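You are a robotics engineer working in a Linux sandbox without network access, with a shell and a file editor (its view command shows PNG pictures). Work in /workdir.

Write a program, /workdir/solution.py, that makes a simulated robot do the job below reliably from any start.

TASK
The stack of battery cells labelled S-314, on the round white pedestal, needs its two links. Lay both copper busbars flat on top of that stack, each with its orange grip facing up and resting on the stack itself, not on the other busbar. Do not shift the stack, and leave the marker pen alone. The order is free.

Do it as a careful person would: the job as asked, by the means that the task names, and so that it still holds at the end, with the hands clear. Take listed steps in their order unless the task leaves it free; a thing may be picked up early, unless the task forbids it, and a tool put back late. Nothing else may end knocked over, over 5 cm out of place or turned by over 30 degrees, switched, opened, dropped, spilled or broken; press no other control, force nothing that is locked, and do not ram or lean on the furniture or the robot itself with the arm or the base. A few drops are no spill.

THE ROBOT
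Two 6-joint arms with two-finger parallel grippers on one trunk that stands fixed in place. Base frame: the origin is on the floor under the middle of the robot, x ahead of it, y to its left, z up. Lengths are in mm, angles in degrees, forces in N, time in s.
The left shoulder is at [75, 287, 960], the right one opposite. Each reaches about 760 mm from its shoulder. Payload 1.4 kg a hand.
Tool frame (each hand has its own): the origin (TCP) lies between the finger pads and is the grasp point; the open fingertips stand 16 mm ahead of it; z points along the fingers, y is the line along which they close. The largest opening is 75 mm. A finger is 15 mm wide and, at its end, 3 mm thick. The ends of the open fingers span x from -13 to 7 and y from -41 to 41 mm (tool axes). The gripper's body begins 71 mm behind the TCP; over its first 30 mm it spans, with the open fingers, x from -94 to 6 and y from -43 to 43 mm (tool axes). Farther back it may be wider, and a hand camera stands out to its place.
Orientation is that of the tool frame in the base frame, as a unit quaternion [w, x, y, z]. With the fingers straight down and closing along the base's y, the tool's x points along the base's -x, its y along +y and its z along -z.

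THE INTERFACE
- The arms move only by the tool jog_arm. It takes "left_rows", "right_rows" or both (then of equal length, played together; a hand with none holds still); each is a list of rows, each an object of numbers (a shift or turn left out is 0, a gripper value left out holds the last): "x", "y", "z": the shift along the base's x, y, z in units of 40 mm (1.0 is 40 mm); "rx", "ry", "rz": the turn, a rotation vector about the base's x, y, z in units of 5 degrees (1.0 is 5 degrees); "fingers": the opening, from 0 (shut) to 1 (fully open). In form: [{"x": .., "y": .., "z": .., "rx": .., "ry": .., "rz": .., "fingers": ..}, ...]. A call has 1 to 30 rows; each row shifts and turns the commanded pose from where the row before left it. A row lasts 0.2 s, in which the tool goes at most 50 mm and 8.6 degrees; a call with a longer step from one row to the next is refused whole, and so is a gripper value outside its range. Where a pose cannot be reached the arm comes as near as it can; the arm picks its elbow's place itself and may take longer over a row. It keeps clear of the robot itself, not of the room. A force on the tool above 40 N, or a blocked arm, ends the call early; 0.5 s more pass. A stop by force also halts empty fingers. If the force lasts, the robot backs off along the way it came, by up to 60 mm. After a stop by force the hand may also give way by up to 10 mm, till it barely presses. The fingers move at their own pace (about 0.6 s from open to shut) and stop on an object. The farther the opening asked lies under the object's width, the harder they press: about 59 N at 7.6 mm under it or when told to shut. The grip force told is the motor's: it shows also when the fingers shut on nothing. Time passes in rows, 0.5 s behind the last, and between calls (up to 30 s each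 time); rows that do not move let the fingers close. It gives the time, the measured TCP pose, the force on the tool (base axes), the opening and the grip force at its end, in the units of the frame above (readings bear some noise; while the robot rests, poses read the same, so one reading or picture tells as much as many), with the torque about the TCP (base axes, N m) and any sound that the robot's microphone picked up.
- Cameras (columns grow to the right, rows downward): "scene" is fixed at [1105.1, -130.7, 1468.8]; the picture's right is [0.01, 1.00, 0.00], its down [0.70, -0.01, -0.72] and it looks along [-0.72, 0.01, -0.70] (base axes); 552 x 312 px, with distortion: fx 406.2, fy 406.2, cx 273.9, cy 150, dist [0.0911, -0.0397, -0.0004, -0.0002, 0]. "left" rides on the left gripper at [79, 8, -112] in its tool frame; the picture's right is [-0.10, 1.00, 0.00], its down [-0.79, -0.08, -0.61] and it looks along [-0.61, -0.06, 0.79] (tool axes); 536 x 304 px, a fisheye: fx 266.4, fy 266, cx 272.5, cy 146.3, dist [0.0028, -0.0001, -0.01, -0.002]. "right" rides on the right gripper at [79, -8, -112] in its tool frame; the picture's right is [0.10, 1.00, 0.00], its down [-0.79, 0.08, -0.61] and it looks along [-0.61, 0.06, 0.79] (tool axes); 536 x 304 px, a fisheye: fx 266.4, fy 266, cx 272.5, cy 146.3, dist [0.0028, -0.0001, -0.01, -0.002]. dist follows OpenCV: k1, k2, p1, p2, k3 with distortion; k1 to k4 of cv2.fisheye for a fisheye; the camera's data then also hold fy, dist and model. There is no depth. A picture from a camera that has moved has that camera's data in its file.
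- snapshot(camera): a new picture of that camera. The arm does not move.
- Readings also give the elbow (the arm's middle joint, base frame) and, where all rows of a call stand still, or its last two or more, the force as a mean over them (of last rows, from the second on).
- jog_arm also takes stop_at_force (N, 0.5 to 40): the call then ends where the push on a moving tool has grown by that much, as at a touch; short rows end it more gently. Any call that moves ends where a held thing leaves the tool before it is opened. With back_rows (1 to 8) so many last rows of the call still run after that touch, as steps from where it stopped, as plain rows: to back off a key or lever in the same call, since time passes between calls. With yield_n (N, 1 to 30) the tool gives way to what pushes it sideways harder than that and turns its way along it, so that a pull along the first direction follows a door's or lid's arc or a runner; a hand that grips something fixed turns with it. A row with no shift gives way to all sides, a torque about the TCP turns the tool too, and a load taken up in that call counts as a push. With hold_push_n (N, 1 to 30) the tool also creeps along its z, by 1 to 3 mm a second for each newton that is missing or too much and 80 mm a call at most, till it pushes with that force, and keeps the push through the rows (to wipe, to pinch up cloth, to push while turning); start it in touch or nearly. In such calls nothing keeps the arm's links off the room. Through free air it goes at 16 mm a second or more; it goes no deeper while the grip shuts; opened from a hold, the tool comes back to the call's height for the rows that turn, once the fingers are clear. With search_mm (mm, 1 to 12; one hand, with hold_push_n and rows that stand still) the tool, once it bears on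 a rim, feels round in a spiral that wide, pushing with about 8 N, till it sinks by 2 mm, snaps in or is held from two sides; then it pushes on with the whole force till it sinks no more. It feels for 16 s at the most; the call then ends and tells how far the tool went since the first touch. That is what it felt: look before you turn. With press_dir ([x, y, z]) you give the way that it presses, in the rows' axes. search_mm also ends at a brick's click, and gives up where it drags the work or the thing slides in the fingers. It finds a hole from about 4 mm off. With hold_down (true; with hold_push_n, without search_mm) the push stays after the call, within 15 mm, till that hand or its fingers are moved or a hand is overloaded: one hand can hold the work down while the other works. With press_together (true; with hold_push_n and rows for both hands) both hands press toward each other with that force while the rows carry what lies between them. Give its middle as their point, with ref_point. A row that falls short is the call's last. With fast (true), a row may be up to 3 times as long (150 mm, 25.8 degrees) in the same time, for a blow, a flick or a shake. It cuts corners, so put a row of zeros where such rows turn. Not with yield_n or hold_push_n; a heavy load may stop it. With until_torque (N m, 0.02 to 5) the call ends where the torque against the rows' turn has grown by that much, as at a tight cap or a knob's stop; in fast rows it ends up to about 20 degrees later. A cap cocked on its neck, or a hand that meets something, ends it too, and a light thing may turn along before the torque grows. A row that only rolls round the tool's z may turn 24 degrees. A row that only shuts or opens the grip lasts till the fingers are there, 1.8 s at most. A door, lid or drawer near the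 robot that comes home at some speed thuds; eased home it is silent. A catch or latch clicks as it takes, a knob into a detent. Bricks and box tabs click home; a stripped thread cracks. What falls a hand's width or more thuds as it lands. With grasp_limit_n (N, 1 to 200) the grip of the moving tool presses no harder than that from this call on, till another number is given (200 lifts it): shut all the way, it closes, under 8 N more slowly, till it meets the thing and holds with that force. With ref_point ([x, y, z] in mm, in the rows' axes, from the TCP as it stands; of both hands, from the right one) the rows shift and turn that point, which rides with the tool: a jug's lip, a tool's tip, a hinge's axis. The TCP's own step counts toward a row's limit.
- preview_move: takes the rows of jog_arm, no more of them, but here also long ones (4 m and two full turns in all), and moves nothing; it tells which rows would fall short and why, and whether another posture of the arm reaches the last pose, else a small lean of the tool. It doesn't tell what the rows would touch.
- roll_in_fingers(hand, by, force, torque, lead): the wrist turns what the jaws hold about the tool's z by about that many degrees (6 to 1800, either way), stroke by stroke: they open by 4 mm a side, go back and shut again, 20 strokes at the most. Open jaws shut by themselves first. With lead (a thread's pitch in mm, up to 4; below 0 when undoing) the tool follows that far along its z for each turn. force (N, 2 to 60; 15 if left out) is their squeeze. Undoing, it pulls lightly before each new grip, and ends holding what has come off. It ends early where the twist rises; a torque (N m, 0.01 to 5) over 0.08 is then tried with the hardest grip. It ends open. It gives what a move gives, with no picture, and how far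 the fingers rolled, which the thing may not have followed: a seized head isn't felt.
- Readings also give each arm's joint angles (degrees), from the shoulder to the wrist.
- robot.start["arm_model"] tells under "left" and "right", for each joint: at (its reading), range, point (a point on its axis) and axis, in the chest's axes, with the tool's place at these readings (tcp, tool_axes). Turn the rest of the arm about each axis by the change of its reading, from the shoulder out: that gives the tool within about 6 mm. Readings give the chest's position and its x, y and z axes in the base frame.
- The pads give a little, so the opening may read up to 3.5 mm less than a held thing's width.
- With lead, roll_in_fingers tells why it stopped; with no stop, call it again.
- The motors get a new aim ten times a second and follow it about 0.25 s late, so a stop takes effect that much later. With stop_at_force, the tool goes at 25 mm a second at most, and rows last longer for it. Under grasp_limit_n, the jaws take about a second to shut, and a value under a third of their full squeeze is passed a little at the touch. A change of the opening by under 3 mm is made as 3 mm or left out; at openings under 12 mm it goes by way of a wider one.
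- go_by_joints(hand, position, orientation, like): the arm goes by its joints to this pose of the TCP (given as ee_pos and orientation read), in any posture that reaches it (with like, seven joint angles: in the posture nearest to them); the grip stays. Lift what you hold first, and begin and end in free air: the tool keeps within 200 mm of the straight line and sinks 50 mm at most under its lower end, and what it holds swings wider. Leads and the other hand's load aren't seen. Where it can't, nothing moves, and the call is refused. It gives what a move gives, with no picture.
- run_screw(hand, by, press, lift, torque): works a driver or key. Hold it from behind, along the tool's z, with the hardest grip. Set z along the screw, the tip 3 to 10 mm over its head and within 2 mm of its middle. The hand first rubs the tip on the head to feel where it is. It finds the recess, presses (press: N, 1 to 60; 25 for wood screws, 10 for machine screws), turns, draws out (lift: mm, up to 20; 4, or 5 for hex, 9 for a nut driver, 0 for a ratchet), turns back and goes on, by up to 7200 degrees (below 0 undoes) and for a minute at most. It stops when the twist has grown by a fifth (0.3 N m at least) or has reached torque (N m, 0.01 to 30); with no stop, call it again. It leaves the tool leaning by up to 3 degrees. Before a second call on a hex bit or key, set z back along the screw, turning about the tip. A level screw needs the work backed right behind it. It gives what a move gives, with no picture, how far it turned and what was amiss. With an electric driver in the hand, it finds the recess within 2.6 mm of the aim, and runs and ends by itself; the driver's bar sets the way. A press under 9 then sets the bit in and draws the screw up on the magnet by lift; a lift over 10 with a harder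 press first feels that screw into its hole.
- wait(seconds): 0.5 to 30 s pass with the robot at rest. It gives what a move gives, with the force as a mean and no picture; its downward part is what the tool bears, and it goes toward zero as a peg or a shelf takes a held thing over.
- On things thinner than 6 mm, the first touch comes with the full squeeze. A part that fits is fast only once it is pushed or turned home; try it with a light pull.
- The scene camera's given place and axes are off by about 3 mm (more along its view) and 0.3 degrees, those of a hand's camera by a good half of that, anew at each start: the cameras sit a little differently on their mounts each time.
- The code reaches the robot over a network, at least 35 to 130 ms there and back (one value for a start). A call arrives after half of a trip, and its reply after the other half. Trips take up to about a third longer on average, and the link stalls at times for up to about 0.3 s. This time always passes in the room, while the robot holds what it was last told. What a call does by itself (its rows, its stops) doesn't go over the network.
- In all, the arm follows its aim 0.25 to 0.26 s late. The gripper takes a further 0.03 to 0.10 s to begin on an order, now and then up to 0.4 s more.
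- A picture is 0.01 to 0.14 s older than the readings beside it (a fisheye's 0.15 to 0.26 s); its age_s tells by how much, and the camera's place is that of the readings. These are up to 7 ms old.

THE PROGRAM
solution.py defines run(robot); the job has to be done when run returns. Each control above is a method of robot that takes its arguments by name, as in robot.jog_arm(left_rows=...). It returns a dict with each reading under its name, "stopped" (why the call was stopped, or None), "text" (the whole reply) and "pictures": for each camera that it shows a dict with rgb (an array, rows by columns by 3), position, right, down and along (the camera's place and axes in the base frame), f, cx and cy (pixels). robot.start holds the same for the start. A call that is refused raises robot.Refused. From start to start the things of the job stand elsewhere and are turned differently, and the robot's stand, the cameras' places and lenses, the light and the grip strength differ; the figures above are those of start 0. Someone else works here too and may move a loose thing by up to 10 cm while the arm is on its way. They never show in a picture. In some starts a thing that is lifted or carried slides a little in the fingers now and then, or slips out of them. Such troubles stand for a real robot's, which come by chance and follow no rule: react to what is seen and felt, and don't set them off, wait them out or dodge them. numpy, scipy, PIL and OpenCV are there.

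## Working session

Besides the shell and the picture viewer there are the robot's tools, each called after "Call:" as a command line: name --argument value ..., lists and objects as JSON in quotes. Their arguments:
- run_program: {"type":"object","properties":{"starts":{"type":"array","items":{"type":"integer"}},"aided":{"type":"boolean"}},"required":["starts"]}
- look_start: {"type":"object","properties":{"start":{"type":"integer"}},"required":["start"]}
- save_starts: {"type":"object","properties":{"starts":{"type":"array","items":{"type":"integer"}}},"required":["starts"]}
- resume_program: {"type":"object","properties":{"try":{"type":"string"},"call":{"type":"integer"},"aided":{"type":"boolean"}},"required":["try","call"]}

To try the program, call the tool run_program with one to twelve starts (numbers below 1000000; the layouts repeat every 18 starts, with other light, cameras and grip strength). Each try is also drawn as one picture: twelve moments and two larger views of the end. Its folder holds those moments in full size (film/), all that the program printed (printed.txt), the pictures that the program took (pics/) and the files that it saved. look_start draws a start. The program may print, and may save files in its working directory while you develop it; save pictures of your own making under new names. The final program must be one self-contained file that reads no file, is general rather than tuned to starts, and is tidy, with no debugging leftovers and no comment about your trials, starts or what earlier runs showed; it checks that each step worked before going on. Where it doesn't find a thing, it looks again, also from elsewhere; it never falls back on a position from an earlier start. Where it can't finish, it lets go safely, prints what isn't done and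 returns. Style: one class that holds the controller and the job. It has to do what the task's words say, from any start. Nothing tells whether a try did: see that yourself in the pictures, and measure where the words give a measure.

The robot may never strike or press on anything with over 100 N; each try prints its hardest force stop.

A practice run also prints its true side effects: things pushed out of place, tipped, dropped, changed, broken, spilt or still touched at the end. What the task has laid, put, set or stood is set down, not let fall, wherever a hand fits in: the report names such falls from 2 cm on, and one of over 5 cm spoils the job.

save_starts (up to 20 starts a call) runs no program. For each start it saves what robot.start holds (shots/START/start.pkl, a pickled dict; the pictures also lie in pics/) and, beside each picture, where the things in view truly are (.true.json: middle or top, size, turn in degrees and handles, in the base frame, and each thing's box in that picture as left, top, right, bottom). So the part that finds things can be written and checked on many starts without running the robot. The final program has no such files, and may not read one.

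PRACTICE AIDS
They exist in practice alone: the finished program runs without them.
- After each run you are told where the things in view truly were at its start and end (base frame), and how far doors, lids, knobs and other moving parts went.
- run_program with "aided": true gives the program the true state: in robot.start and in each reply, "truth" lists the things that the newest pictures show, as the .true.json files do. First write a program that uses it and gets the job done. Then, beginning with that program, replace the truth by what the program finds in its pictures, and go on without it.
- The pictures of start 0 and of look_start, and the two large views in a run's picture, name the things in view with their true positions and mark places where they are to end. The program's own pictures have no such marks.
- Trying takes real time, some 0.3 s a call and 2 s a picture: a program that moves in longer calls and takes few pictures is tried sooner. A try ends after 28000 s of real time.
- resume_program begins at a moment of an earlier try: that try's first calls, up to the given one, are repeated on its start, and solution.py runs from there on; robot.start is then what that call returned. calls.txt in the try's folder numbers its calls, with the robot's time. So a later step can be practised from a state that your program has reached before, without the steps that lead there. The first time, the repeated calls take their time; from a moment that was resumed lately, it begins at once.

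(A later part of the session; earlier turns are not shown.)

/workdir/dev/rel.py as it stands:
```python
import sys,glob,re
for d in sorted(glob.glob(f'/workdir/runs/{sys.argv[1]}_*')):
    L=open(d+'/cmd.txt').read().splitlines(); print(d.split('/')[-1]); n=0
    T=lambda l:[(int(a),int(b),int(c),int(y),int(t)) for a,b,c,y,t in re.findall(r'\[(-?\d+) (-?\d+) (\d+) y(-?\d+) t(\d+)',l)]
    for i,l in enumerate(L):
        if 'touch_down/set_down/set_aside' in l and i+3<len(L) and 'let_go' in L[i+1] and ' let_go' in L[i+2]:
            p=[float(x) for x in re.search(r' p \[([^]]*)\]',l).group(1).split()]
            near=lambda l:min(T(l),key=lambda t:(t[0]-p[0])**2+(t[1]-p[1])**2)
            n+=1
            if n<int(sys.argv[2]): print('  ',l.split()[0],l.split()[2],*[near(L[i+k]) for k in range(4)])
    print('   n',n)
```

```bash
cd /workdir && sed -i "s/and ' let_go' in L\[i+2\]/and 'let_go' in L[i+2]/" dev/rel.py && python3 dev/rel.py 053 12; grep -B6 -A6 "did not get" runs/053_start5007/log.txt | cut -c1-220; grep -n "travel" runs/053_start5007/cmd.txt | cut -c1-220 | head -12
```

```text
053_start5004
   36 right (512, -96, 806, 1, 85) (509, -95, 782, 3, 90) (509, -95, 782, 3, 90) (509, -95, 782, 3, 90)
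   74 left (501, 99, 790, -36, 85) (501, 98, 783, -36, 84) (500, 97, 782, -36, 90) (500, 97, 782, -36, 90)
   120 left (511, 109, 786, -39, 34) (511, 110, 782, -41, 27) (507, 118, 777, -35, 0) (507, 118, 777, -35, 0)
   210 right (607, -93, 785, 68, 40) (605, -93, 782, 67, 28) (602, -96, 777, 71, 0) (602, -96, 777, 71, 0)
   n 4
053_start5006
   82 right (530, -16, 811, -1, 90) (539, -10, 777, -10, 0) (539, -10, 777, -10, 0) (539, -10, 777, -10, 0)
   231 left (506, 53, 777, 143, 1) (504, 49, 777, 143, 0) (504, 49, 777, 143, 0) (504, 49, 777, 143, 0)
   n 2
053_start5007
   48 left (551, 118, 798, 131, 84) (547, 124, 782, 143, 90) (547, 124, 782, 143, 90) (547, 124, 782, 143, 90)
   147 left (546, 50, 785, 145, 35) (547, 50, 782, 144, 30) (542, 47, 777, 152, 0) (542, 47, 777, 152, 0)
   n 2
053_start5008
   39 left (544, 106, 803, -47, 89) (570, 129, 777, -31, 0) (570, 129, 777, -31, 0) (570, 129, 777, -31, 0)
   85 right (512, -12, 784, -168, 84) (512, -12, 782, -167, 90) (512, -12, 782, -167, 90) (512, -12, 782, -167, 90)
   127 right (598, -68, 788, -112, 39) (596, -67, 782, -114, 27) (598, -72, 777, -107, 0) (598, -72, 777, -107, 0)
   213 right (624, -201, 779, 145, 3) (624, -200, 777, 144, 0) (624, -200, 777, 144, 0) (624, -200, 777, 144, 0)
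   n 4
96 measure_held ok seen 0.88 m0.09 err [ 0.8 -0.9] -3 [777 -173 874 y96 t32] [547 124 782 y143 t90]
   correct 2.9 [0.2 3.9] off [11.  -1.3  8.2] 2.8 tilt 74.0
98 let_go  [780 -173 868 y94 t0] [547 124 782 y143 t90]
105 survey stack [ 785.  -178.9] y-176 [ 776.  -173.2  863.5] y93 r0 m0.06 s1.12 mg9 way[ 22.8 -36.  -47.8] laid=True | [541.8 125.4 770. ] y143 r-90 m0.13 s1.23 [780 -173 868 y94 t0] [547 124 782 y143 t90]
105 choose_grasp left ends=False cost 17 head 323 tilt 32 layer right [780 -173 868 y94 t0] [547 124 782 y143 t90]
TEXT {'stopped': None, 'time': 111.1, 'chest position': [-0.4, -0.4, 959.9], 'chest axes': [[1.0, 0.0, 0.0005], [0.0, 1.0, 0.0004], [-0.0005, -0.0004, 1.0]]}.0, -300.0, 1213.9] / left joints allow a turn about the tool's
Setback: the left hand did not get where it was sent.
TEXT {'stopped': None, 'time': 112.1, 'chest position': [-0.5, -0.4, 959.9], 'chest axes': [[1.0, 0.0, 0.0005], [0.0, 1.0, 0.0004], [-0.0005, -0.0004, 1.0]]}ht_joint angles: [-0.2, -15.8, 0.0, 105.8, 74.3, 89.8, -0.4] / 
117 survey stack [ 785.  -178.9] y-176 [ 776.  -173.3  863.5] y93 r0 m0.06 s1.12 mg9 way[ 22.7 -35.9 -47.7] laid=True | [541.8 125.4 770. ] y143 r-90 m0.13 s1.23 [780 -173 868 y94 t0] [547 124 782 y143 t90]
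117 choose_grasp left ends=False cost 37 head 323 tilt 32 layer right [780 -173 868 y94 t0] [547 124 782 y143 t90]
123 sight d[ 9.8 -9.3  1.8] E[-3.2 -1.3  4.4] miss[-63.8   3.   38.7] r90 m0.05 str370 [780 -173 868 y94 t0] [547 124 782 y143 t90]
125 sight d[  5.3 -12.3   1.6] E[-3.7 -2.3  4.4] miss[-12.4   2.2  17.7] r90 m0.03 str407 [780 -173 868 y94 t0] [547 124 782 y143 t90]
130 touch_down err [2.2 0.6 6. ] str407 [780 -173 868 y94 t0] [547 124 782 y143 t90]
1:4 move/travel/rest/survey left p [ 276.3  299.7 1029.8] lead [-1.4  0.4 -0.2] q [ -0.1 -15.5 105.8  74.3   0.   -0. ] qa-q [-0.4  0.3 -0. ] bias [0. 0. 0.] F [1.5, -1.5, 1.8] [491 -65 777 y124 t0] [469 33 777 y-131 t0]
2:6 move/travel/rest/survey right p [ 275.2 -299.  1030.4] lead [-0.3 -1.1 -0.8] q [  0.2 -15.5 105.6  74.7   0.1   0. ] qa-q [-0.4  0.5 -0.4] bias [0. 0. 0.] F [1.0, 1.3, 1.8] [491 -65 777 y124 t0] [469 33 777 y-131 t0]
3:13 move/travel/come_near/approach/take right p [436.5 -96.1 832.5] lead [-3.1  0.4 -4.7] q [ 27.1  19.5 128.3 -12.7   4.8   4.7] qa-q [0.5 0.2 0. ] bias [0. 0. 0.] F [-3.0, -0.7, 2.7] [497 -124 777 y123 t0] [469 33 777
4:18 move/travel/rest/survey right p [ 271.8 -299.8 1029.5] lead [-0.9 -2.   1.3] q [  0.2 -15.9 106.1  75.   -0.3  -0.2] qa-q [ 0.  -0.3  0.5] bias [-0.  -0.1  0.2] F [1.2, 1.9, -0.2] [497 -126 777 y123 t0] [469 33 777 
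5:24 move/travel/come_near/approach/take left p [419.7  71.9 833.9] lead [-2.5  0.4 -6.1] q [-29.7  19.2 128.1 -11.5  -9.1  -9.1] qa-q [ 0.8  0.3 -0.4] bias [ 0.  -0.1  0.2] F [0.9, -0.2, 2.4] [497 -126 777 y123 t0] [469
14:42 move/travel/hover/set_aside left p [538.6 105.6 821.6] lead [ 0.1  0.3 -2.1] q [-38.8  59.1  71.9  43.   45.2 -99.2] qa-q [ 0.4  0.4 -0.8] bias [ 0.  -0.3  0.1] F [-1.4, 1.1, 2.1] [497 -126 777 y123 t0] [555 117 81
22:58 move/travel/rest/run/<module> left p [ 273.   299.9 1031.3] lead [-1.4 -0.3 -0.7] q [ -0.  -15.8 105.6  75.1   0.    0. ] qa-q [-0.1  0.2  0.1] bias [-0.  -0.3 -0. ] F [2.3, -1.0, 0.9] [497 -126 777 y123 t0] [547 1
23:64 move/travel/come_near/approach/take right p [ 442.7 -157.5  833.7] lead [-2.4  1.  -5.1] q [ 17.1  16.3 132.2 -12.4  11.3  11.9] qa-q [ 0.7  0.2 -0.3] bias [ 0.2 -0.3  0.1] F [1.6, -1.0, 0.8] [497 -126 777 y123 t0]
31:81 move/travel/hover/lay right p [ 770.2 -178.4  916.7] lead [4.2 3.9 4.1] q [11.2 63.8 50.7 -7.3 -7.2 -2.8] qa-q [ 0.9 -1.5 -0.7] bias [ 0.  -0.2 -0.2] F [-8.7, -2.7, -1.2] [773 -177 897 y92 t31] [547 124 782 y143 t9
47:105 move/travel/rest/survey right p [ 275.8 -299.7 1031.2] lead [-2.8 -0.4 -0.5] q [  0.  -15.8 105.7  74.4   0.2   0.3] qa-q [-0.2  0.2  0.5] bias [-0.1 -0.2 -0.4] F [0.0, -0.4, -0.8] [780 -173 868 y94 t0] [547 124 7
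48:111 move/travel/come_near/approach/take left p [511.4 165.4 896.7] lead [-12.7 -10.  -71.3] q [-16.9  24.6  97.9  23.   -4.1 -19.4] qa-q [ 7.8  4.  -7. ] bias [ 0.1 -0.3 -0.2] F [-3.7, -3.2, 31.9] [780 -173 868 y94 t0
50:117 move/travel/rest/survey left p [ 275.6  300.2 1027.1] lead [-2.1  0.4 -1. ] q [ -0.1 -15.1 106.1  74.3   0.3   0.3] qa-q [-0.1  0.3  0.2] bias [ 0.6  0.3 -0.7] F [2.8, -1.3, 2.0] [780 -173 868 y94 t0] [547 124 782
```

```bash
cd /workdir; ls; ls runs | tail -30; wc -l src/*.py; cat dev/build.sh
```

```text
dev
m0.png
m1.png
m2.png
ov.png
pics
runs
shots
solution.py
src
src_v1
src_v2
src_v3
src_v4
src_v5
src_v6
src_v7
src_v8
start0
045_start5064
046_start5003
046_start5011
046_start5023
046_start5026
046_start5035
046_start5047
046_start5049
046_start5056
046_start5060
046_start5064
046_start5068
046_start5075
047_start5003
048_start5064
049_start5049
050_start5064
051_start5049
052_start5001
052_start5002
052_start5004
052_start5005
052_start5006
052_start5007
052_start5008
052_start5009
053_start5004
053_start5006
053_start5007
053_start5008
   57 src/0_head.py
   94 src/1_geom.py
  421 src/2_vision.py
  289 src/3_plan.py
  539 src/4_job.py
 1400 total
#!/bin/bash
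cd /workdir; cat src/0_head.py src/1_geom.py src/2_vision.py src/3_plan.py src/4_job.py > solution.py
[ "$1" = debug ] && cat dev/debug.py >> solution.py
python3 -c "import ast;ast.parse(open('solution.py').read())" && wc -l solution.py
```

```bash
cd /workdir; cat src/0_head.py src/1_geom.py
```

```text
"""Lay both copper busbars flat, grip up, on the cell stack on the pedestal.

The scene camera finds the pedestal, the stack, the busbars and the pen, and
checks each laying; the hand cameras guide each grasp.  The stack can stand at
the very end of the arms' reach, so the hand works leaning forward and holds a
busbar by the ends of its grip.  A busbar that the laying arm cannot take that
way is first set down on the pedestal where it can.  One that has slipped and
come to lie on its side or its back is turned grip up again.

Lengths are in mm and angles in degrees.  A busbar's pose is that of the middle
of its footprint, with x along it and z up; its roll about x is 0 for grip up.
"""
from types import SimpleNamespace as Record

import cv2
import numpy as np
from scipy.spatial.transform import Rotation

HANDS = ("left", "right")
UP = np.array([0.0, 0.0, 1.0])

# The work.
PEDESTAL_Z = 770.0
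PEDESTAL_RINGS = (187.0, 265.0, 358.0)      # steel ring inside, outside, rim
PEDESTAL_RADIUS = PEDESTAL_RINGS[2]
STACK_HALF = np.array([75.0, 60.0])
CELL_Z, TERMINAL_Z = 861.0, 866.0           # a raised row of terminals runs across each end of the top
STACK_Z = (CELL_Z + TERMINAL_Z) / 2
TERMINAL_ROW = (44.5, 66.5)                 # from the stack's middle
BAR_HALF = np.array([45.0, 12.5])
GRIP_HALF = np.array([22.0, 12.5])
BAR_HEIGHT = 14.0
TAB_HEIGHT = 2.5
ROLLS = (0, 90, -90, 180)                   # the ways in which a busbar can lie
PEN_HEIGHT, PEN_CAP_AREA = 20.0, 800.0
HOUSING = Record(offset=np.array([-190.0, 390.0, 0.0]), yaw=17.0, half=(215.0, 85.0), top=960.0)    # by the pedestal

# The arms.  Joints: swing, shoulder, elbow, wrist pitch, wrist yaw, roll.
FOOT = {"left": np.array([60.0, 300.0, 960.0]), "right": np.array([60.0, -300.0, 960.0])}
SHOULDER_OUT, UPPER_ARM, FOREARM, FOREARM_KINK, WRIST_LINK = 20.0, 264.0, 252.24, 13.76, 74.0
WRIST_TO_TCP = np.array([44.0, 0.0, 166.3])
JOINT_LOW = np.array([-120.0, -60.0, 2.0, -85.0, -80.0, -112.0])
JOINT_HIGH = np.array([120.0, 115.0, 165.0, 86.0, 80.0, 112.0])
LONGEST_STRETCH = 509.0                     # shoulder to wrist, the elbow still a little bent
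FINGERS_DOWN = np.diag([-1.0, 1.0, -1.0])
FINGERTIP = np.array([7.0, 0.0, 16.0])      # its lower corner, in the tool frame
FULL_OPENING, EMPTY_WIDTH = 75.0, 1.0
PEDESTAL_TILT = 49.0                        # leaning farther, the camera would touch the pedestal
LOOKING_TILT = 55.0                         # leaning farther, the camera looks over what lies before the fingers
LAYING_TILTS = (66.0, 70.0, 74.0, 78.0, 82.0)
OVERTURN = 112.0                            # tipped this far onto its end, an upturned busbar falls grip up
TOPPLE = 52.0                               # rolled back this far, so does one that stands on its side
FINGER_ROOM = 28.0                          # the fingers open this much wider than what they take
CRUISE_Z = 1000.0                           # an empty hand travels above everything
HEADROOM = 35.0                             # a loaded one this far above what it passes
CROWDED = 90.0                              # at this cost of the second slot, the first busbar is laid anew
MOST_STEPS = 40


def changed(record, **values):
    return Record(**{**vars(record), **values})


def turn(axes, angles):
    """Rotation matrices for intrinsic turns; angles may carry leading axes."""
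    angles = np.asarray(angles, float)
    lead = angles.shape if len(axes) == 1 else angles.shape[:-1]
    flat = Rotation.from_euler(axes, angles.reshape(-1, len(axes)), degrees=True)
    return flat.as_matrix().reshape(*lead, 3, 3)


def rotation_vector(R):
    return Rotation.from_matrix(R).as_rotvec(degrees=True)


def from_rotation_vector(v):
    return Rotation.from_rotvec(v, degrees=True).as_matrix()


def lean(heading, tilt):
    """Tool axes with the fingers leaning by tilt from straight down toward heading."""
    return turn("ZY", np.stack(np.broadcast_arrays(heading, -np.asarray(tilt)), -1)) @ FINGERS_DOWN


def tilt_of(R):
    return np.degrees(np.arccos(np.clip(-R[2, 2], -1, 1)))


def bearing(v):
    return np.degrees(np.arctan2(v[..., 1], v[..., 0]))


def direction(angle):
    a = np.radians(angle)
    return np.stack([np.cos(a), np.sin(a), 0 * a], -1)


def wrap(angle, period=360.0):
    return (angle + period / 2) % period - period / 2


def lack(value, wanted):
    """The square of what a value lacks."""
    return np.maximum(wanted - value, 0) ** 2


def box(half_x, half_y, z0, z1):
    return np.array([[a * half_x, b * half_y, z] for a in (-1, 1) for b in (-1, 1) for z in (z0, z1)])


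def carried(points, p, R):
    """Where points that ride with the poses p, R are."""
    return p[..., None, :] + points @ np.swapaxes(R, -1, -2)


def box_distance(points, centre, yaw, half, top):
    """Signed distance of points from an upright box that reaches up to top."""
    d, e = points - centre, direction(yaw)
    u = np.abs(d[..., 0] * e[..., 0] + d[..., 1] * e[..., 1]) - half[0]
    v = np.abs(d[..., 1] * e[..., 0] - d[..., 0] * e[..., 1]) - half[1]
    w = points[..., 2] - top
    outside = np.sqrt(np.maximum(u, 0) ** 2 + np.maximum(v, 0) ** 2 + np.maximum(w, 0) ** 2)
    return outside + np.minimum(np.maximum(np.maximum(u, v), w), 0)


def inverse_kinematics(hand, p, R):
    """Joint angles for tool poses, and the shoulder-to-wrist stretch they need."""
    wrist = p - R @ WRIST_TO_TCP - FOOT[hand]
    swing = bearing(wrist)
    Q = turn("Z", -swing) @ R @ FINGERS_DOWN
    pitch = np.arctan2(-Q[..., 0, 2], Q[..., 2, 2])
    yaw = np.arcsin(np.clip(-Q[..., 1, 2], -1, 1))
    roll = np.arctan2(Q[..., 1, 0], Q[..., 1, 1])
    out = np.hypot(wrist[..., 0], wrist[..., 1]) - SHOULDER_OUT - WRIST_LINK * np.sin(pitch)
    up = wrist[..., 2] + WRIST_LINK * np.cos(pitch)
    stretch = np.hypot(out, up)
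    span = np.clip(stretch, 100.0, LONGEST_STRETCH)
    bend = np.arccos((span ** 2 - UPPER_ARM ** 2 - FOREARM ** 2) / (2 * UPPER_ARM * FOREARM))
    shoulder = np.arctan2(out, up) - np.arctan2(FOREARM * np.sin(bend), UPPER_ARM + FOREARM * np.cos(bend))
    shoulder, elbow, pitch = np.degrees(shoulder), np.degrees(bend) + FOREARM_KINK, np.degrees(pitch)
    joints = [swing, shoulder, elbow, 180 - pitch - shoulder - elbow, np.degrees(yaw), np.degrees(roll)]
    return np.stack(joints, -1), stretch


def forward_kinematics(hand, q):
    pitch = 180 - q[1] - q[2] - q[3]
    a = np.radians([q[1], q[1] + q[2] - FOREARM_KINK, 180 - pitch])
    links = np.array([UPPER_ARM, FOREARM, WRIST_LINK])
    wrist = FOOT[hand] + (SHOULDER_OUT + links @ np.sin(a)) * direction(q[0]) + (links @ np.cos(a)) * UP
    R = turn("Z", q[0]) @ turn("YXZ", [-pitch, q[4], q[5]]) @ FINGERS_DOWN
    return wrist + R @ WRIST_TO_TCP, R
```

```bash
cd /workdir; cat src/3_plan.py
```

```text
BAR_OUTLINE = np.array([(x, y, 0.0) for x in np.linspace(-1, 1, 7) * BAR_HALF[0] for y in (-BAR_HALF[1], BAR_HALF[1])])


def hand_outline(opening):
    """Points that outline the fingers, body, wrist and camera, in the tool frame."""
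    gap = opening / 2
    sections = (((7, -13), gap + 3, 16), ((7, -16), gap + 10, -15), ((7, -20), gap + 24, -50),
                ((6, -44, -94), 45, -71), ((6, -44, -94), 50, -120), ((-9, -79), 35, -190),
                ((50, 91), 22, -100), ((50, 91), 22, -124))
    return np.array([(x, side * y, z) for xs, y, z in sections for x in xs for side in (-1, 0, 1)], float)


def combinations(*options):
    return [grid.ravel() for grid in np.meshgrid(*(np.asarray(o, float) for o in options))]


def same_place(a, b):
    return np.linalg.norm(a.p - b.p) < 7 and abs(wrap(a.yaw - b.yaw, 180)) < 7


def obstacles(world, but=None):
    things = [Record(p=world.stack.p, yaw=world.stack.yaw, half=STACK_HALF, top=TERMINAL_Z),
              Record(p=world.pedestal + HOUSING.offset, **vars(HOUSING))]
    things += [Record(p=bar.p, yaw=bar.yaw, half=BAR_HALF, top=bar.p[2] + bar_height(bar.roll))
               for bar in world.bars if bar is not but]
    return things + ([world.pen] if world.pen else [])


def clearance(points, things, level=False):
    """The least distance of each set of points from the things; with level, as seen from above."""
    distances = [box_distance(points, t.p, t.yaw, t.half, np.inf if level else t.top).min(-1) for t in things]
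    return np.min(distances, 0) if things else np.full(points.shape[:-2], np.inf)


def strain(hand, p, R):
    """What tool poses cost the arm: infinite where it cannot take them."""
    q, stretch = inverse_kinematics(hand, p, R)
    possible = (stretch <= LONGEST_STRETCH) & np.all((q >= JOINT_LOW) & (q <= JOINT_HIGH), -1)
    return np.where(possible, (q[..., 4] ** 2 + q[..., 5] ** 2) / 700, np.inf), stretch


def within_reach(hand, p, R):
    """Lean the hand a few degrees farther forward about its fingertips, till the arm reaches."""
    leant = from_rotation_vector(np.outer(np.arange(7), direction(bearing(R[:, 2]) - 90))) @ R
    places = p + (R - leant) @ FINGERTIP
    i = np.argmin(np.maximum(inverse_kinematics(hand, places, leant)[1], LONGEST_STRETCH - 3))
    return places[i], leant[i]


def drawn_back(hand, p, R):
    """This pose, or the nearest one toward the shoulder that the arm takes with ease."""
    places = p - np.arange(0, 150, 5.0)[:, None] * direction(bearing(p - FOOT[hand]))
    return places[np.argmin(np.maximum(inverse_kinematics(hand, places, R[None])[1], LONGEST_STRETCH - 15))], R


def grasp_width(by_ends, roll):
    return 2 * GRIP_HALF[0] if by_ends else BAR_HEIGHT if roll % 180 else 2 * GRIP_HALF[1]


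def grasp_poses(bar_p, heading, tilt, by_ends):
    """Tool poses with the fingertips on the tabs (by the ends) or beside the busbar."""
    R = lean(heading, tilt)
    return bar_p + by_ends * TAB_HEIGHT * UP - R @ FINGERTIP, R


def pose_cost(hand, p, R, opening, things):
    """What it costs to work in these poses, with regard to the arm's reach and the room round the hand."""
    effort, stretch = strain(hand, p, R)
    points = carried(hand_outline(opening), p, R)
    room = np.array([clearance(points, [thing]) for thing in things])
    crowding = np.where(room > -2, 0.05 * lack(room, 25) + 0.5 * lack(room, 8), np.inf)
    return effort + 0.025 * lack(470, stretch) + crowding.sum(0)


def viewpoint(p, heading):
    """From where the hand first looks at a busbar that it will work on at p."""
    return p - 50 * direction(heading) + 45 * UP


def working_tilts(bar):
    return (20, 32, 45, PEDESTAL_TILT) if bar.p[2] < STACK_Z else (45, LOOKING_TILT) + LAYING_TILTS


def plan_grasp(world, bar, hand, by_ends):
    """The best way for this hand to take the busbar by the ends of its grip, or by its sides.

    An upturned one is taken near one end and well leaning, so that it can be stood on the other end.
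    """
    tilts = [tilt for tilt in working_tilts(bar) if tilt >= 45 or bar.roll != 180]
    backs = (0,) if by_ends else {0: (0, 14, 24, 34), 180: (28, 34)}.get(bar.roll, (0, 12))
    flip, skew, tilt, back = combinations((0, 180), (0, -12, 12), tilts, backs)
    heading = bar.yaw + flip + 90 * by_ends + skew
    p, R = grasp_poses(bar.p - back[:, None] * direction(heading), heading, tilt, by_ends)
    cost = pose_cost(hand, p, R, grasp_width(by_ends, bar.roll) + FINGER_ROOM, obstacles(world, bar))
    cost += 2.5 * np.abs(skew) + 0.012 * back ** 2 + 0.015 * lack(tilt, 45) + 8 * (tilt > 45) * (bar.p[2] < STACK_Z)
    cost += strain(hand, viewpoint(p, heading), R)[0] / 4
    i = np.argmin(cost)
    return Record(cost=cost[i], bar=bar, hand=hand, by_ends=by_ends, heading=heading[i], tilt=tilt[i], p=p[i], R=R[i],
                  bar_R=turn("Z", bar.yaw + flip[i]), roll=-bar.roll if flip[i] and bar.roll % 180 else bar.roll,
                  stroke=None)


def plan_push(world, bar, hand, topple):
    """The best stroke of this hand's shut fingers to topple a busbar from its side, or else to swing it toward the arm.

    A toppling stroke ends rising, as the fingers' friction would hold the busbar down.  The stroke's
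    points are given as shifts from the pose with the fingertips at the busbar's middle.
    """
    toward = bearing(bar.p - FOOT[hand])
    along, short, skew, tilt = combinations((0, -15, 15, -30, 30) if topple else (-34, 34), (0, 10, 20, 30),
                                            (0, -20, 20, -40, 40), working_tilts(bar))
    heading, side = toward + skew, np.full(len(along), bar.roll) if topple else wrap(toward - bar.yaw, 180) * along
    way = np.outer(np.sign(side), direction(bar.yaw + 90))
    middle = np.outer(along + 8 * np.cos(np.radians(heading - bar.yaw)), direction(bar.yaw)) + 5 * UP
    end = middle + (32 - short[:, None]) * way
    stroke = np.array([middle - 40 * way, end - 28 * way, end + 22 * topple * UP])
    p, R = grasp_poses(bar.p, heading, tilt, False)
    cost = np.max([pose_cost(hand, p + shift, R, 0.0, obstacles(world, bar)) for shift in stroke], 0)
    cost += strain(hand, viewpoint(p, heading), R)[0] / 4
    pulling = np.maximum(-np.sum(way * direction(heading), 1), 0)
    cost += 0.01 * along ** 2 + 0.05 * short ** 2 + 0.015 * lack(tilt, 45) + 0.5 * pulling * tilt + 70 - 35 * topple
    lands = carried(BAR_OUTLINE, bar.p + (20 + 30 * topple - short[:, None]) * way, bar.R)
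    cost += 0.4 * lack(clearance(lands, obstacles(world, bar)), 0)
    cost[np.linalg.norm((bar.p + 70 * topple * way - world.pedestal)[:, :2], axis=1) > PEDESTAL_RADIUS - 20] = np.inf
    i = np.argmin(cost)
    return Record(cost=cost[i], bar=bar, hand=hand, by_ends=None, heading=heading[i], tilt=tilt[i], p=p[i], R=R[i],
                  bar_R=bar.R, roll=bar.roll, stroke=stroke[:, i])


def plan_ways(world, bar, hand):
    """This hand's ways to get on with a busbar, as it lies."""
    if bar.roll == 0:
        return [plan_grasp(world, bar, hand, by_ends) for by_ends in (True, False)]
    ways = [plan_grasp(world, bar, hand, by_ends=False), plan_push(world, bar, hand, topple=False)]
    return ways if bar.roll == 180 else ways + [plan_push(world, bar, hand, topple=True)]


def nominal_hold(hand):
    """A busbar in the fingers as a grasp by the ends leaves it: its y points ahead."""
    p, R = grasp_poses(np.zeros(3), 90.0, 45.0, True)
    return Record(hand=hand, by_ends=True, roll=0, p=-p @ R, R=R.T)


def settling(bar_R):
    """How a busbar that stands on an edge shifts when it is let go: its plate sinks about straight down."""
    return TAB_HEIGHT * bar_R[..., 2] * (1, 1, 0) - (np.abs(bar_R[..., 2, :2]) @ BAR_HALF)[..., None] * UP


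def release_poses(hold, place, yaw, tilt):
    """Tool poses that set the held busbar down; it stands on an edge unless tilt is that of the grasp."""
    tipped = tilt - tilt_of(hold.R)
    angles = (yaw, tipped, 0) if hold.by_ends else (yaw, -TOPPLE * np.sin(np.radians(hold.roll)), -tipped)
    bar_R = turn("ZXY", np.stack(np.broadcast_arrays(*angles), -1))
    R = bar_R @ hold.R.T
    return place - settling(bar_R) - R @ hold.p, R


def seating(stack, place, yaw):
    """How well busbars lie at these places: the leeway of each way to lie flat, and inside the top's edge.

    The ways are between the rows of terminals, along one row, and with just one end up on a row.
    """
    u = np.abs((place - stack.p) @ direction(stack.yaw))
    along, across = np.abs(direction(yaw - stack.yaw)[..., :2] * BAR_HALF).T
    inner, outer = TERMINAL_ROW
    ways = (inner - u - along - across, np.minimum(u - inner, outer - u),
            np.min([u + along - across - inner, u - along - across + inner, inner - u - 10], 0))
    return np.array(ways), margin_on_stack(stack, carried(BAR_OUTLINE, place, turn("Z", yaw))).min(-1)


def is_laid(world, bar):
    """Whether this busbar lies flat on the stack's top, and off the other one."""
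    if bar.p[2] != STACK_Z or bar.roll or bar.misfit > 0.35:
        return False
    sight_line = bar.p - world.view.position
    places = bar.p + np.outer(np.array([CELL_Z, TERMINAL_Z, STACK_Z]) - STACK_Z, sight_line / sight_line[2])
    ways, margin = seating(world.stack, places, np.full(3, bar.yaw))
    others = [t for t in obstacles(world, bar)[2:] if t.top > TERMINAL_Z]
    return (np.any((ways.diagonal() > -3) & (margin > -10))
            and clearance(carried(BAR_OUTLINE, bar.p, bar.R), others, level=True) > -1)


def bearing_height(stack, place, yaw):
    """The height at which the near edge of a busbar meets the stack's top."""
    edge = place + BAR_OUTLINE[::2] @ turn("Z", yaw).T
    u = np.abs((edge - stack.p) @ direction(stack.yaw))
    return TERMINAL_Z if np.any((u > TERMINAL_ROW[0]) & (u < TERMINAL_ROW[1])) else CELL_Z


def plan_slot(world, hold, offset):
    """Where on the stack the held busbar goes; a first one leaves room for the second on its near side.

    offset is by how much the arm's readings differ there from what the scene camera shows.
    """
    stack, laid = world.stack, [t for t in obstacles(world)[2:] if t.top > TERMINAL_Z]
    across, pitch = bearing(stack.p - FOOT[hold.hand]) - 90, 2.5
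    grid = np.meshgrid(across + wrap(stack.yaw - across, 5) + np.arange(-45, 46, 5), np.arange(-65, 50, pitch),
                       np.arange(-36, 37, 4), indexing="ij")
    yaw, ahead, aside = (values.ravel() for values in grid)
    place = stack.p + ahead[:, None] * direction(yaw + 90) + aside[:, None] * direction(yaw)
    ways, margin = seating(stack, place, yaw)
    gap = clearance(carried(BAR_OUTLINE, place, turn("Z", yaw)), laid, level=True)
    footing = (0.4 * lack(ways, 8) + [[0], [1], [6]]).min(0) + 0.06 * lack(margin, 14) + 0.15 * lack(gap, 16)
    footing += 0.001 * (ahead ** 2 + aside ** 2)
    usable = np.flatnonzero((margin > -10) & (gap > 3) & (footing < footing.min() + 60))
    cost, tilts = np.full(len(yaw), np.inf), np.zeros(len(yaw))
    for tilt in LAYING_TILTS if len(usable) else ():
        readings = release_poses(hold, place[usable] + offset.p, yaw[usable] + offset.yaw, tilt)
        effort, stretch = strain(hold.hand, *readings)
        points = carried(hand_outline(60.0), *release_poses(hold, place[usable], yaw[usable], tilt))
        total = footing[usable] + effort + 0.015 * lack(485, stretch) + 0.02 * lack(24, abs(tilt - tilt_of(hold.R)))
        camera_room = clearance(points[:, -12:], obstacles(world)[:1])
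        total += 0.1 * lack(camera_room, 32) + 0.2 * lack(clearance(points, laid), 8)
        better = total < cost[usable]
        cost[usable[better]], tilts[usable[better]] = total[better], tilt
    if not laid:
        cost = cost.reshape(grid[0].shape)
        line_best, second = cost.min(2), np.full(cost.shape[:2], 200.0)
        for lines in range(13, 36):
            squeeze = 0.15 * lack(lines * pitch - 2 * BAR_HALF[1], 16)
            second[:, lines:] = np.minimum(second[:, lines:], line_best[:, :-lines] + squeeze)
        cost = (cost + second[..., None]).ravel()
    i = np.argmin(cost)
    height = bearing_height(stack, place[i], yaw[i])
    return Record(cost=cost[i], p=np.r_[place[i, :2], height], yaw=yaw[i], tilt=tilts[i])


def plan_spot(world, hold, layer, near):
    """A free place in view on the pedestal from which the laying hand can take the held busbar by its ends.

    One that is not grip up is tipped, so that it falls over: toward the hand from its end, or else sideways.
    """
    steps = np.arange(-300, 301, 20)
    x, y, yaw = combinations(steps, steps, np.arange(0, 360, 12))
    place = world.pedestal + np.c_[x, y, 0 * x]
    if hold.roll == 180:
        tilt, fall = tilt_of(hold.R) - OVERTURN, 30 * direction(yaw)
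    else:
        tilt = min(tilt_of(hold.R), PEDESTAL_TILT - 9 * bool(hold.roll))
        fall = 20 * abs(np.sign(hold.roll)) * direction(yaw + hold.roll)
    cost = strain(hold.hand, *release_poses(hold, place, yaw, tilt))[0]
    cost += 0.01 * lack(PEDESTAL_RADIUS - np.hypot(x, y), 110)
    keep = np.isfinite(cost) & (np.hypot(x, y) < PEDESTAL_RADIUS - 60)
    if not keep.any():
        return Record(cost=np.inf)
    place, lies, yaw, things = place[keep], (place + fall)[keep], yaw[keep], obstacles(world)
    cost = cost[keep] / 2
    cost += pose_cost(hold.hand, *release_poses(hold, place, yaw, tilt), hold.width + FINGER_ROOM, things)
    retaking = [pose_cost(layer, *grasp_poses(lies, yaw + side, 45.0, True), FULL_OPENING, things)
                for side in (-90, 90)]
    cost += np.minimum(np.min(retaking, 0), 100)
    for old in world.failures:
        cost += 10 * (np.linalg.norm(lies - old.bar.p, axis=1) < 60) * (np.abs(wrap(yaw - old.bar.yaw, 180)) < 20)
    room = clearance(carried(BAR_OUTLINE, lies, turn("Z", yaw)), things, level=True)
    cost += np.where(room > 15, 0.02 * lack(room, 65), np.inf)
    cost += 0.01 * lack(PEDESTAL_RADIUS - np.linalg.norm(lies - world.pedestal, axis=1), 90)
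    around = carried(BAR_OUTLINE * (1.4, 2.6, 1), lies, turn("Z", yaw))
    behind_stack, in_view = sample(world.view, stack_mask(world.view, world.stack), around)
    cost += 40 * np.maximum(behind_stack, ~in_view).mean(1)
    cost += 0.02 * np.linalg.norm(place - near, axis=1) + 0.02 * np.linalg.norm(place - world.stack.p, axis=1)
    i = np.argmin(cost)
    return Record(cost=cost[i], p=place[i], yaw=yaw[i], tilt=tilt)


def route(hand, start, goal, outline, things, headroom, lowest):
    """Poses from start to goal, as low as clears the things on the way.

    Seen from above the way is straight, unless the hand turns so far that the joints have to lead.
    """
    (p0, R0), (p1, R1) = start, goal
    spin = rotation_vector(R1 @ R0.T)
    count = int(max(np.linalg.norm((p1 - p0)[:2]) / 20, np.linalg.norm(spin) / 5)) + 2
    part = np.linspace(0, 1, count)[:, None]
    p, R = p0 + part * (p1 - p0), from_rotation_vector(part * spin) @ R0
    if np.linalg.norm(spin) > 100:
        q0, q1 = (inverse_kinematics(hand, *pose)[0] for pose in (start, goal))
        p, R = map(np.array, zip(*(forward_kinematics(hand, q) for q in q0 + part * (q1 - q0))))
    points = carried(outline, 0 * p, R)
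    ground = np.full(points.shape[:-1], PEDESTAL_Z)
    for t in things:
        near = box_distance(points + p[:, None], t.p, t.yaw, t.half, np.inf) < 22
        ground[near] = np.maximum(ground[near], t.top)
    height = np.maximum((ground + headroom - points[..., 2]).max(1), lowest)
    height[[0, -1]] = np.maximum(height, p[:, 2])[[0, -1]]
    apart = np.abs(np.arange(count)[:, None] - np.arange(count))
    p[:, 2] = (height - 22 * np.maximum(apart - 1, 0)).max(1)
    return list(zip(p, R))
```

```bash
cd /workdir; sed -n 1,280p src/4_job.py
```

```text
class Setback(Exception):
    """A step did not go as planned; the job looks again and goes on from there."""


class BusbarJob:
    """The controller of the two arms, and the job that they do."""

    def __init__(self, robot):
        self.robot, self.state = robot, robot.start
        self.aim = {hand: self.pose(hand) for hand in HANDS}        # the commanded poses
        self.sense = {hand: np.zeros(6) for hand in HANDS}          # the way each joint last went
        self.bias = {hand: np.zeros(6) for hand in HANDS}           # how far each joint settles off its aim
        self.resting = set()
        self.world = Record(view=None, pedestal=None, stack=None, pen=None, bars=[], failures=[])
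        self.hold = None                                            # the busbar in hand, in the tool frame
        self.layer = None                                           # the hand that works on the stack
        self.offset = {hand: Record(p=np.zeros(3), yaw=0.0, measured=False) for hand in HANDS}  # see plan_slot
        self.corrected = None                                       # a busbar whose roll a hand camera has put right
        self.before_fall = None                                     # the other busbars, while one lies as it fell

    # Moving

    def pose(self, hand):
        w, x, y, z = self.state[hand + "_orientation"]
        return np.array(self.state[hand + "_ee_pos"], float), Rotation.from_quat([x, y, z, w]).as_matrix()

    def width(self, hand):
        return self.state[hand + "_gripper_width"]

    def joints(self, hand):
        return inverse_kinematics(hand, *self.pose(hand))[0]

    def aim_for(self, hand, q):
        """The pose to command so that the joints, held back by their friction, come to rest at q."""
        dead_band = np.array([0.2, max(0.5, 0.3 + 0.85 * np.sin(np.radians(q[1]))), 0.5, 0.5, 0.3, 0.3])
        return forward_kinematics(hand, q + self.bias[hand] + self.sense[hand] * dead_band)

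    def command(self, hand, aims, opening=None):
        """Lead the commanded pose through these aims, and let the arm settle."""
        rows, last = [], self.aim[hand]
        for aim in aims:
            row = np.r_[(aim[0] - last[0]) / 40, rotation_vector(aim[1] @ last[1].T) / 5]
            pieces = int(max(np.linalg.norm(row[:3]) / 1.2, np.linalg.norm(row[3:]) / 1.65)) + 1
            rows += [dict(zip(("x", "y", "z", "rx", "ry", "rz"), (row / pieces).tolist())) for _ in range(pieces)]
            last = aim
        rows.append({"x": 0.0})
        if opening is not None:
            rows[0]["fingers"] = float(opening / FULL_OPENING)
        self.resting.discard(hand)
        for first in range(0, len(rows), 30):
            self.state = self.robot.jog_arm(**{hand + "_rows": rows[first:first + 30]})
            if self.state["stopped"]:
                for each in HANDS:      # a stop makes the measured pose the commanded one, for both hands
                    self.aim[each], self.sense[each] = self.pose(each), np.zeros(6)
                raise Setback(self.state["stopped"])
            if "out of reach" in self.state["text"]:
                self.aim[hand] = self.aim_for(hand, self.joints(hand))
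                raise Setback(f"the {hand} arm could not follow")
        self.aim[hand] = last

    def move(self, hand, poses, step, opening=None, in_free_air=True):
        """Go through these poses by step a row; in free air, learn from where the joints come to rest."""
        (p, R), q, aims = self.pose(hand), self.joints(hand), []
        for goal_p, goal_R in poses:
            shift, spin = goal_p - p, rotation_vector(goal_R @ R.T)
            count = int(max(np.linalg.norm(shift) / step, np.linalg.norm(spin) / 6.0)) + 1
            for part in np.arange(1, count + 1) / count:
                before, q = q, inverse_kinematics(hand, p + part * shift, from_rotation_vector(part * spin) @ R)[0]
                q = np.clip(q, JOINT_LOW, JOINT_HIGH)
                self.sense[hand] = np.clip(self.sense[hand] + (q - before) / 0.15, -1, 1)
                aims.append(self.aim_for(hand, q))
            p, R = goal_p, goal_R
        self.command(hand, aims, opening)
        if in_free_air:
            short = np.clip(q - self.joints(hand), -1.5, 1.5) * (0, 1, 1, 1, 0, 0)
            self.bias[hand] = np.clip(self.bias[hand] + 0.35 * short, -1.5, 1.5)

    def lift(self, hand, height):
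        p, R = self.pose(hand)
        self.move(hand, [(p + height * UP, R)], step=9.0, in_free_air=height > 0)

    def travel(self, hand, p, R, opening=None, by_way_of=None):
        """Go to a pose in free air: an empty hand high above everything, a loaded one just clear of it."""
        outline, headroom, lowest = hand_outline(FULL_OPENING), HEADROOM, CRUISE_Z
        things = obstacles(self.world) if self.world.stack else []
        loaded = self.hold is not None and self.hold.hand == hand
        if loaded:
            outline = np.vstack([outline, carried(BAR_OUTLINE, self.hold.p, self.hold.R)])
            headroom, lowest = HEADROOM + self.hold.sag, PEDESTAL_Z
        poses = [self.pose(hand)]
        for goal in filter(None, (by_way_of, (p, R))):
            poses += route(hand, poses[-1], goal, outline, things, headroom, lowest)
        self.move(hand, poses[1:] + [(p, R)], step=22.0 if loaded else 35.0, opening=opening)
        reached = forward_kinematics(hand, inverse_kinematics(hand, p, R)[0])[0]
        if np.linalg.norm(self.pose(hand)[0] - reached) > 25:
            raise Setback(f"the {hand} hand did not get where it was sent")

    def rest(self):
        """Put each hand away before its shoulder, clear of the other arm and of the scene camera's view."""
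        for hand in HANDS:
            if hand not in self.resting:
                self.travel(hand, FOOT[hand] + (215.0, 0.0, 70.0), lean(0.0, 15.0))
                self.resting.add(hand)

    def touch_down(self, hand, p, R, start, step=4.0, steps=2):
        """Lower the hand from start above this pose till it no longer follows for so many steps; then ease the push."""
        self.move(hand, [(p + start * UP, R)], step=5.0, in_free_air=False)
        heights = [self.pose(hand)[0][2]]
        self.lift(hand, -step)
        for _ in np.arange(start, -35, -step):
            heights.append(self.pose(hand)[0][2])
            if len(heights) > steps and heights[-1 - steps] - heights[-1] < 0.35 * step * steps:
                self.sense[hand] = np.zeros(6)
                self.command(hand, [self.aim_for(hand, self.joints(hand))])
                return
            self.command(hand, [(self.aim[hand][0] - step * UP, self.aim[hand][1])])
        raise Setback("the hand met nothing where it was to touch down")

    # Looking

    def look(self, camera):
        """A new view, with the pixels marked that a working hand covers."""
        view = make_view(self.robot.snapshot(camera=camera)["pictures"][camera])
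        if camera in HANDS:
            view.covered = view.grey < 0.3 * view.level
            return view
        for hand in set(HANDS) - self.resting:
            outline = hand_outline(FULL_OPENING)
            if self.hold is not None and self.hold.hand == hand:
                outline = np.vstack([outline, carried(BAR_OUTLINE * (1.2, 1.8, 1), self.hold.p, self.hold.R)])
            view.covered |= grow(outline_mask(view, carried(outline, *self.pose(hand))), 5)
        return view

    def search(self, finder):
        """Look with the scene camera, then from several places with each hand's, till the finder has a result."""
        world = self.world
        found, target = finder(world.view), world.stack.p if world.stack else world.pedestal
        if found is None:
            found = finder(self.look("scene"))
        for hand in ("right", "left"):
            for swing in -np.sign(FOOT[hand][1]) * np.array([25.0, 45.0, 5.0]):
                if found is None:
                    lookout = FOOT[hand] + 400 * direction(swing) + 55 * UP
                    heading = swing if target is None else bearing(target - lookout)
                    self.travel(hand, lookout, lean(heading, 22.0), FULL_OPENING)
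                    found = finder(self.aligned(self.look(hand)))
            self.rest()
        return found

    def aligned(self, view):
        """A hand camera's view, turned so that it shows the stack or the pedestal where that is known to be."""
        stack, pedestal, corners = self.world.stack, self.world.pedestal, box(*STACK_HALF, 0, 0)[::2]
        view.covered &= view.blue < 0.4
        seen = None if pedestal is None else find_pedestal(view)
        if seen is not None and np.linalg.norm(seen - pedestal) < 90:
            turn_view(view, seen + corners, pedestal + corners)
        for _ in range(2 * bool(stack)):
            seen = find_stack(view, stack.p, 90)
            if seen:
                yaw = stack.yaw + wrap(seen.yaw - stack.yaw, 180)
                turn_view(view, carried(corners, seen.p, turn("Z", yaw)),
                          carried(corners, stack.p, turn("Z", stack.yaw)))
        return view

    def survey(self):
        """Find everything anew, with the arms out of the way."""
        def sure_pen_in(view):
            pen = find_pen(view, world.pedestal, world.stack)
            if pen and (pen.sure or not world.pen or np.linalg.norm(pen.cap - world.pen.cap) > 20):
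                world.pen = pen
            return pen if pen and pen.sure else None

        def missing_bar_in(view):
            return next((bar for bar in find_bars(view, world.pedestal, world.stack)
                         if bar.p[2] < STACK_Z and bar.seen > 0.5
                         and all(np.linalg.norm(bar.p - known.p) > 35 for known in world.bars)), None)

        world, last_seen, first = self.world, self.world.bars, self.world.stack is None
        self.rest()
        world.view, world.stack, world.bars = self.look("scene"), None, []
        if world.pedestal is None:
            world.pedestal = self.search(find_pedestal)
        if world.pedestal is not None:
            world.stack = self.search(lambda view: find_stack(view, world.pedestal, PEDESTAL_RADIUS - 25))
        if world.stack is None:
            raise Setback("the stack was not found")
        if not sure_pen_in(world.view) and first:
            self.search(sure_pen_in)
        world.bars = [bar for bar in find_bars(world.view, world.pedestal, world.stack, last_seen) if bar.seen > 0.4]
        if len(world.bars) < 2:
            world.bars += filter(None, [self.search(missing_bar_in)])
        if len(world.bars) < 2 and len(self.laid()) == len(world.bars):
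            raise Setback("a busbar was not found")
        if self.corrected:
            world.bars = [self.corrected if same_place(bar, self.corrected) else bar for bar in world.bars]

    def moved_since_survey(self):
        """Take in what the scene camera shows around a working hand; tell whether something lies elsewhere now."""
        world, view = self.world, self.look("scene")
        stack = fit_stack(view, world.stack.p, world.stack.yaw)
        if stack is None or stack.score < 0.75:
            stack = find_stack(view, world.stack.p, 130)
        moved = bool(stack) and stack.score > 0.8 and not same_place(stack, world.stack)
        if moved:
            world.stack = stack
        pen = find_pen(view, world.pedestal, world.stack)
        if pen and world.pen and not is_hidden(view, world.pen.cap) and np.linalg.norm(pen.cap - world.pen.cap) > 20:
            world.pen, moved = pen, True
        found = [bar for bar in find_bars(view, world.pedestal, world.stack, world.bars)
                 if bar.misfit < 0.3 and bar.seen > 0.7]
        new = [bar for bar in found if not any(same_place(bar, old) for old in world.bars)]
        for old in list(world.bars):
            if new and not is_hidden(view, old.p) and not any(same_place(bar, old) for bar in found):
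                world.bars = [bar for bar in world.bars if bar is not old] + [new.pop()]
                moved = True
        return moved

    def laid(self):
        """The busbars that lie well on the stack, but for one that has just fallen there."""
        return [bar for bar in self.world.bars if is_laid(self.world, bar)
                and (self.before_fall is None or any(same_place(bar, old) for old in self.before_fall))]

    # Taking a busbar

    def choose_grasp(self):
        """The easiest grasp on any busbar left; one that needs no setting down in between comes first."""
        world, laid = self.world, self.laid()
        loose = [bar for bar in world.bars if not any(bar is other for other in laid)]
        costs = {hand: plan_slot(changed(world, bars=laid), nominal_hold(hand), self.offset[hand]).cost
                 - 10 * (hand == self.layer) for hand in HANDS}
        self.layer = min(costs, key=costs.get)
        if costs[self.layer] > CROWDED and laid:
            loose = laid
        loose = [bar for bar in loose if bar.p[2] == STACK_Z] or loose
        grasps = [grasp for bar in loose for hand in HANDS for grasp in plan_ways(world, bar, hand)]
        for grasp in grasps:
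            grasp.cost += 14 * (grasp.hand != self.layer or not grasp.by_ends)
            grasp.cost += 20 * sum(old.hand == grasp.hand and old.by_ends == grasp.by_ends
                                   and same_place(old.bar, grasp.bar) for old in world.failures)
        grasp = min(grasps, key=lambda grasp: grasp.cost)
        awkward = grasp.cost > 100 or any(same_place(old.bar, grasp.bar) for old in world.failures)
        if awkward and self.before_fall is not None and is_laid(world, grasp.bar):
            self.before_fall = None
            raise Setback("a busbar has to stay where it fell on the stack")
        if not np.isfinite(grasp.cost):
            raise Setback("no hand can reach the busbar")
        return grasp

    def sight(self, grasp, expected, slack, rolls=()):
        """The busbar to be grasped as the hand camera shows it, in the frame of the arm's readings."""
        def fit(roll):
            bar = locate_bar(view, expected.p, expected.R, roll, slack, view.covered)
            if beside and not (bar and bar.misfit < 0.06):
                bar = locate_bar(view, expected.p, expected.R, roll, slack, view.covered, beside=beside)
            twist = np.linalg.norm(rotation_vector(bar.R @ grasp.bar_R.T)) if bar else np.inf
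            return changed(bar, misfit=bar.misfit + (twist / 80) ** 2) if twist < 20 else None

        view = self.look(grasp.hand)
        beside = [Record(p=(bar.p - grasp.bar.p) @ grasp.bar_R, R=grasp.bar_R.T @ bar.R, roll=bar.roll)
                  for bar in self.world.bars if bar is not grasp.bar]
        found = fit_any_roll(fit, grasp.roll, rolls)
        if found is None:
            raise Setback("the busbar is not where it was seen")
        return found

    def come_near(self, grasp, opening):
        """Bring the hand before the busbar, and check with its camera where and how that lies."""
        self.world.failures.append(grasp)
        p, R = viewpoint(grasp.p, grasp.heading), grasp.R
        if grasp.tilt > LOOKING_TILT:
            p, R = drawn_back(grasp.hand, p + 15 * UP, lean(grasp.heading, LOOKING_TILT - 3))
        self.travel(grasp.hand, p, R, opening)
        if self.moved_since_survey():
            raise Setback("something has been moved")
        bar = self.sight(grasp, Record(p=grasp.bar.p, R=grasp.bar_R), (20, 20, 20, 4, 4, 8), ROLLS)
        if bar.roll != grasp.roll:
            self.world.failures.pop()
            self.corrected = changed(grasp.bar, roll=bar.roll, R=grasp.bar_R, yaw=bearing(grasp.bar_R[:, 0]))
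```

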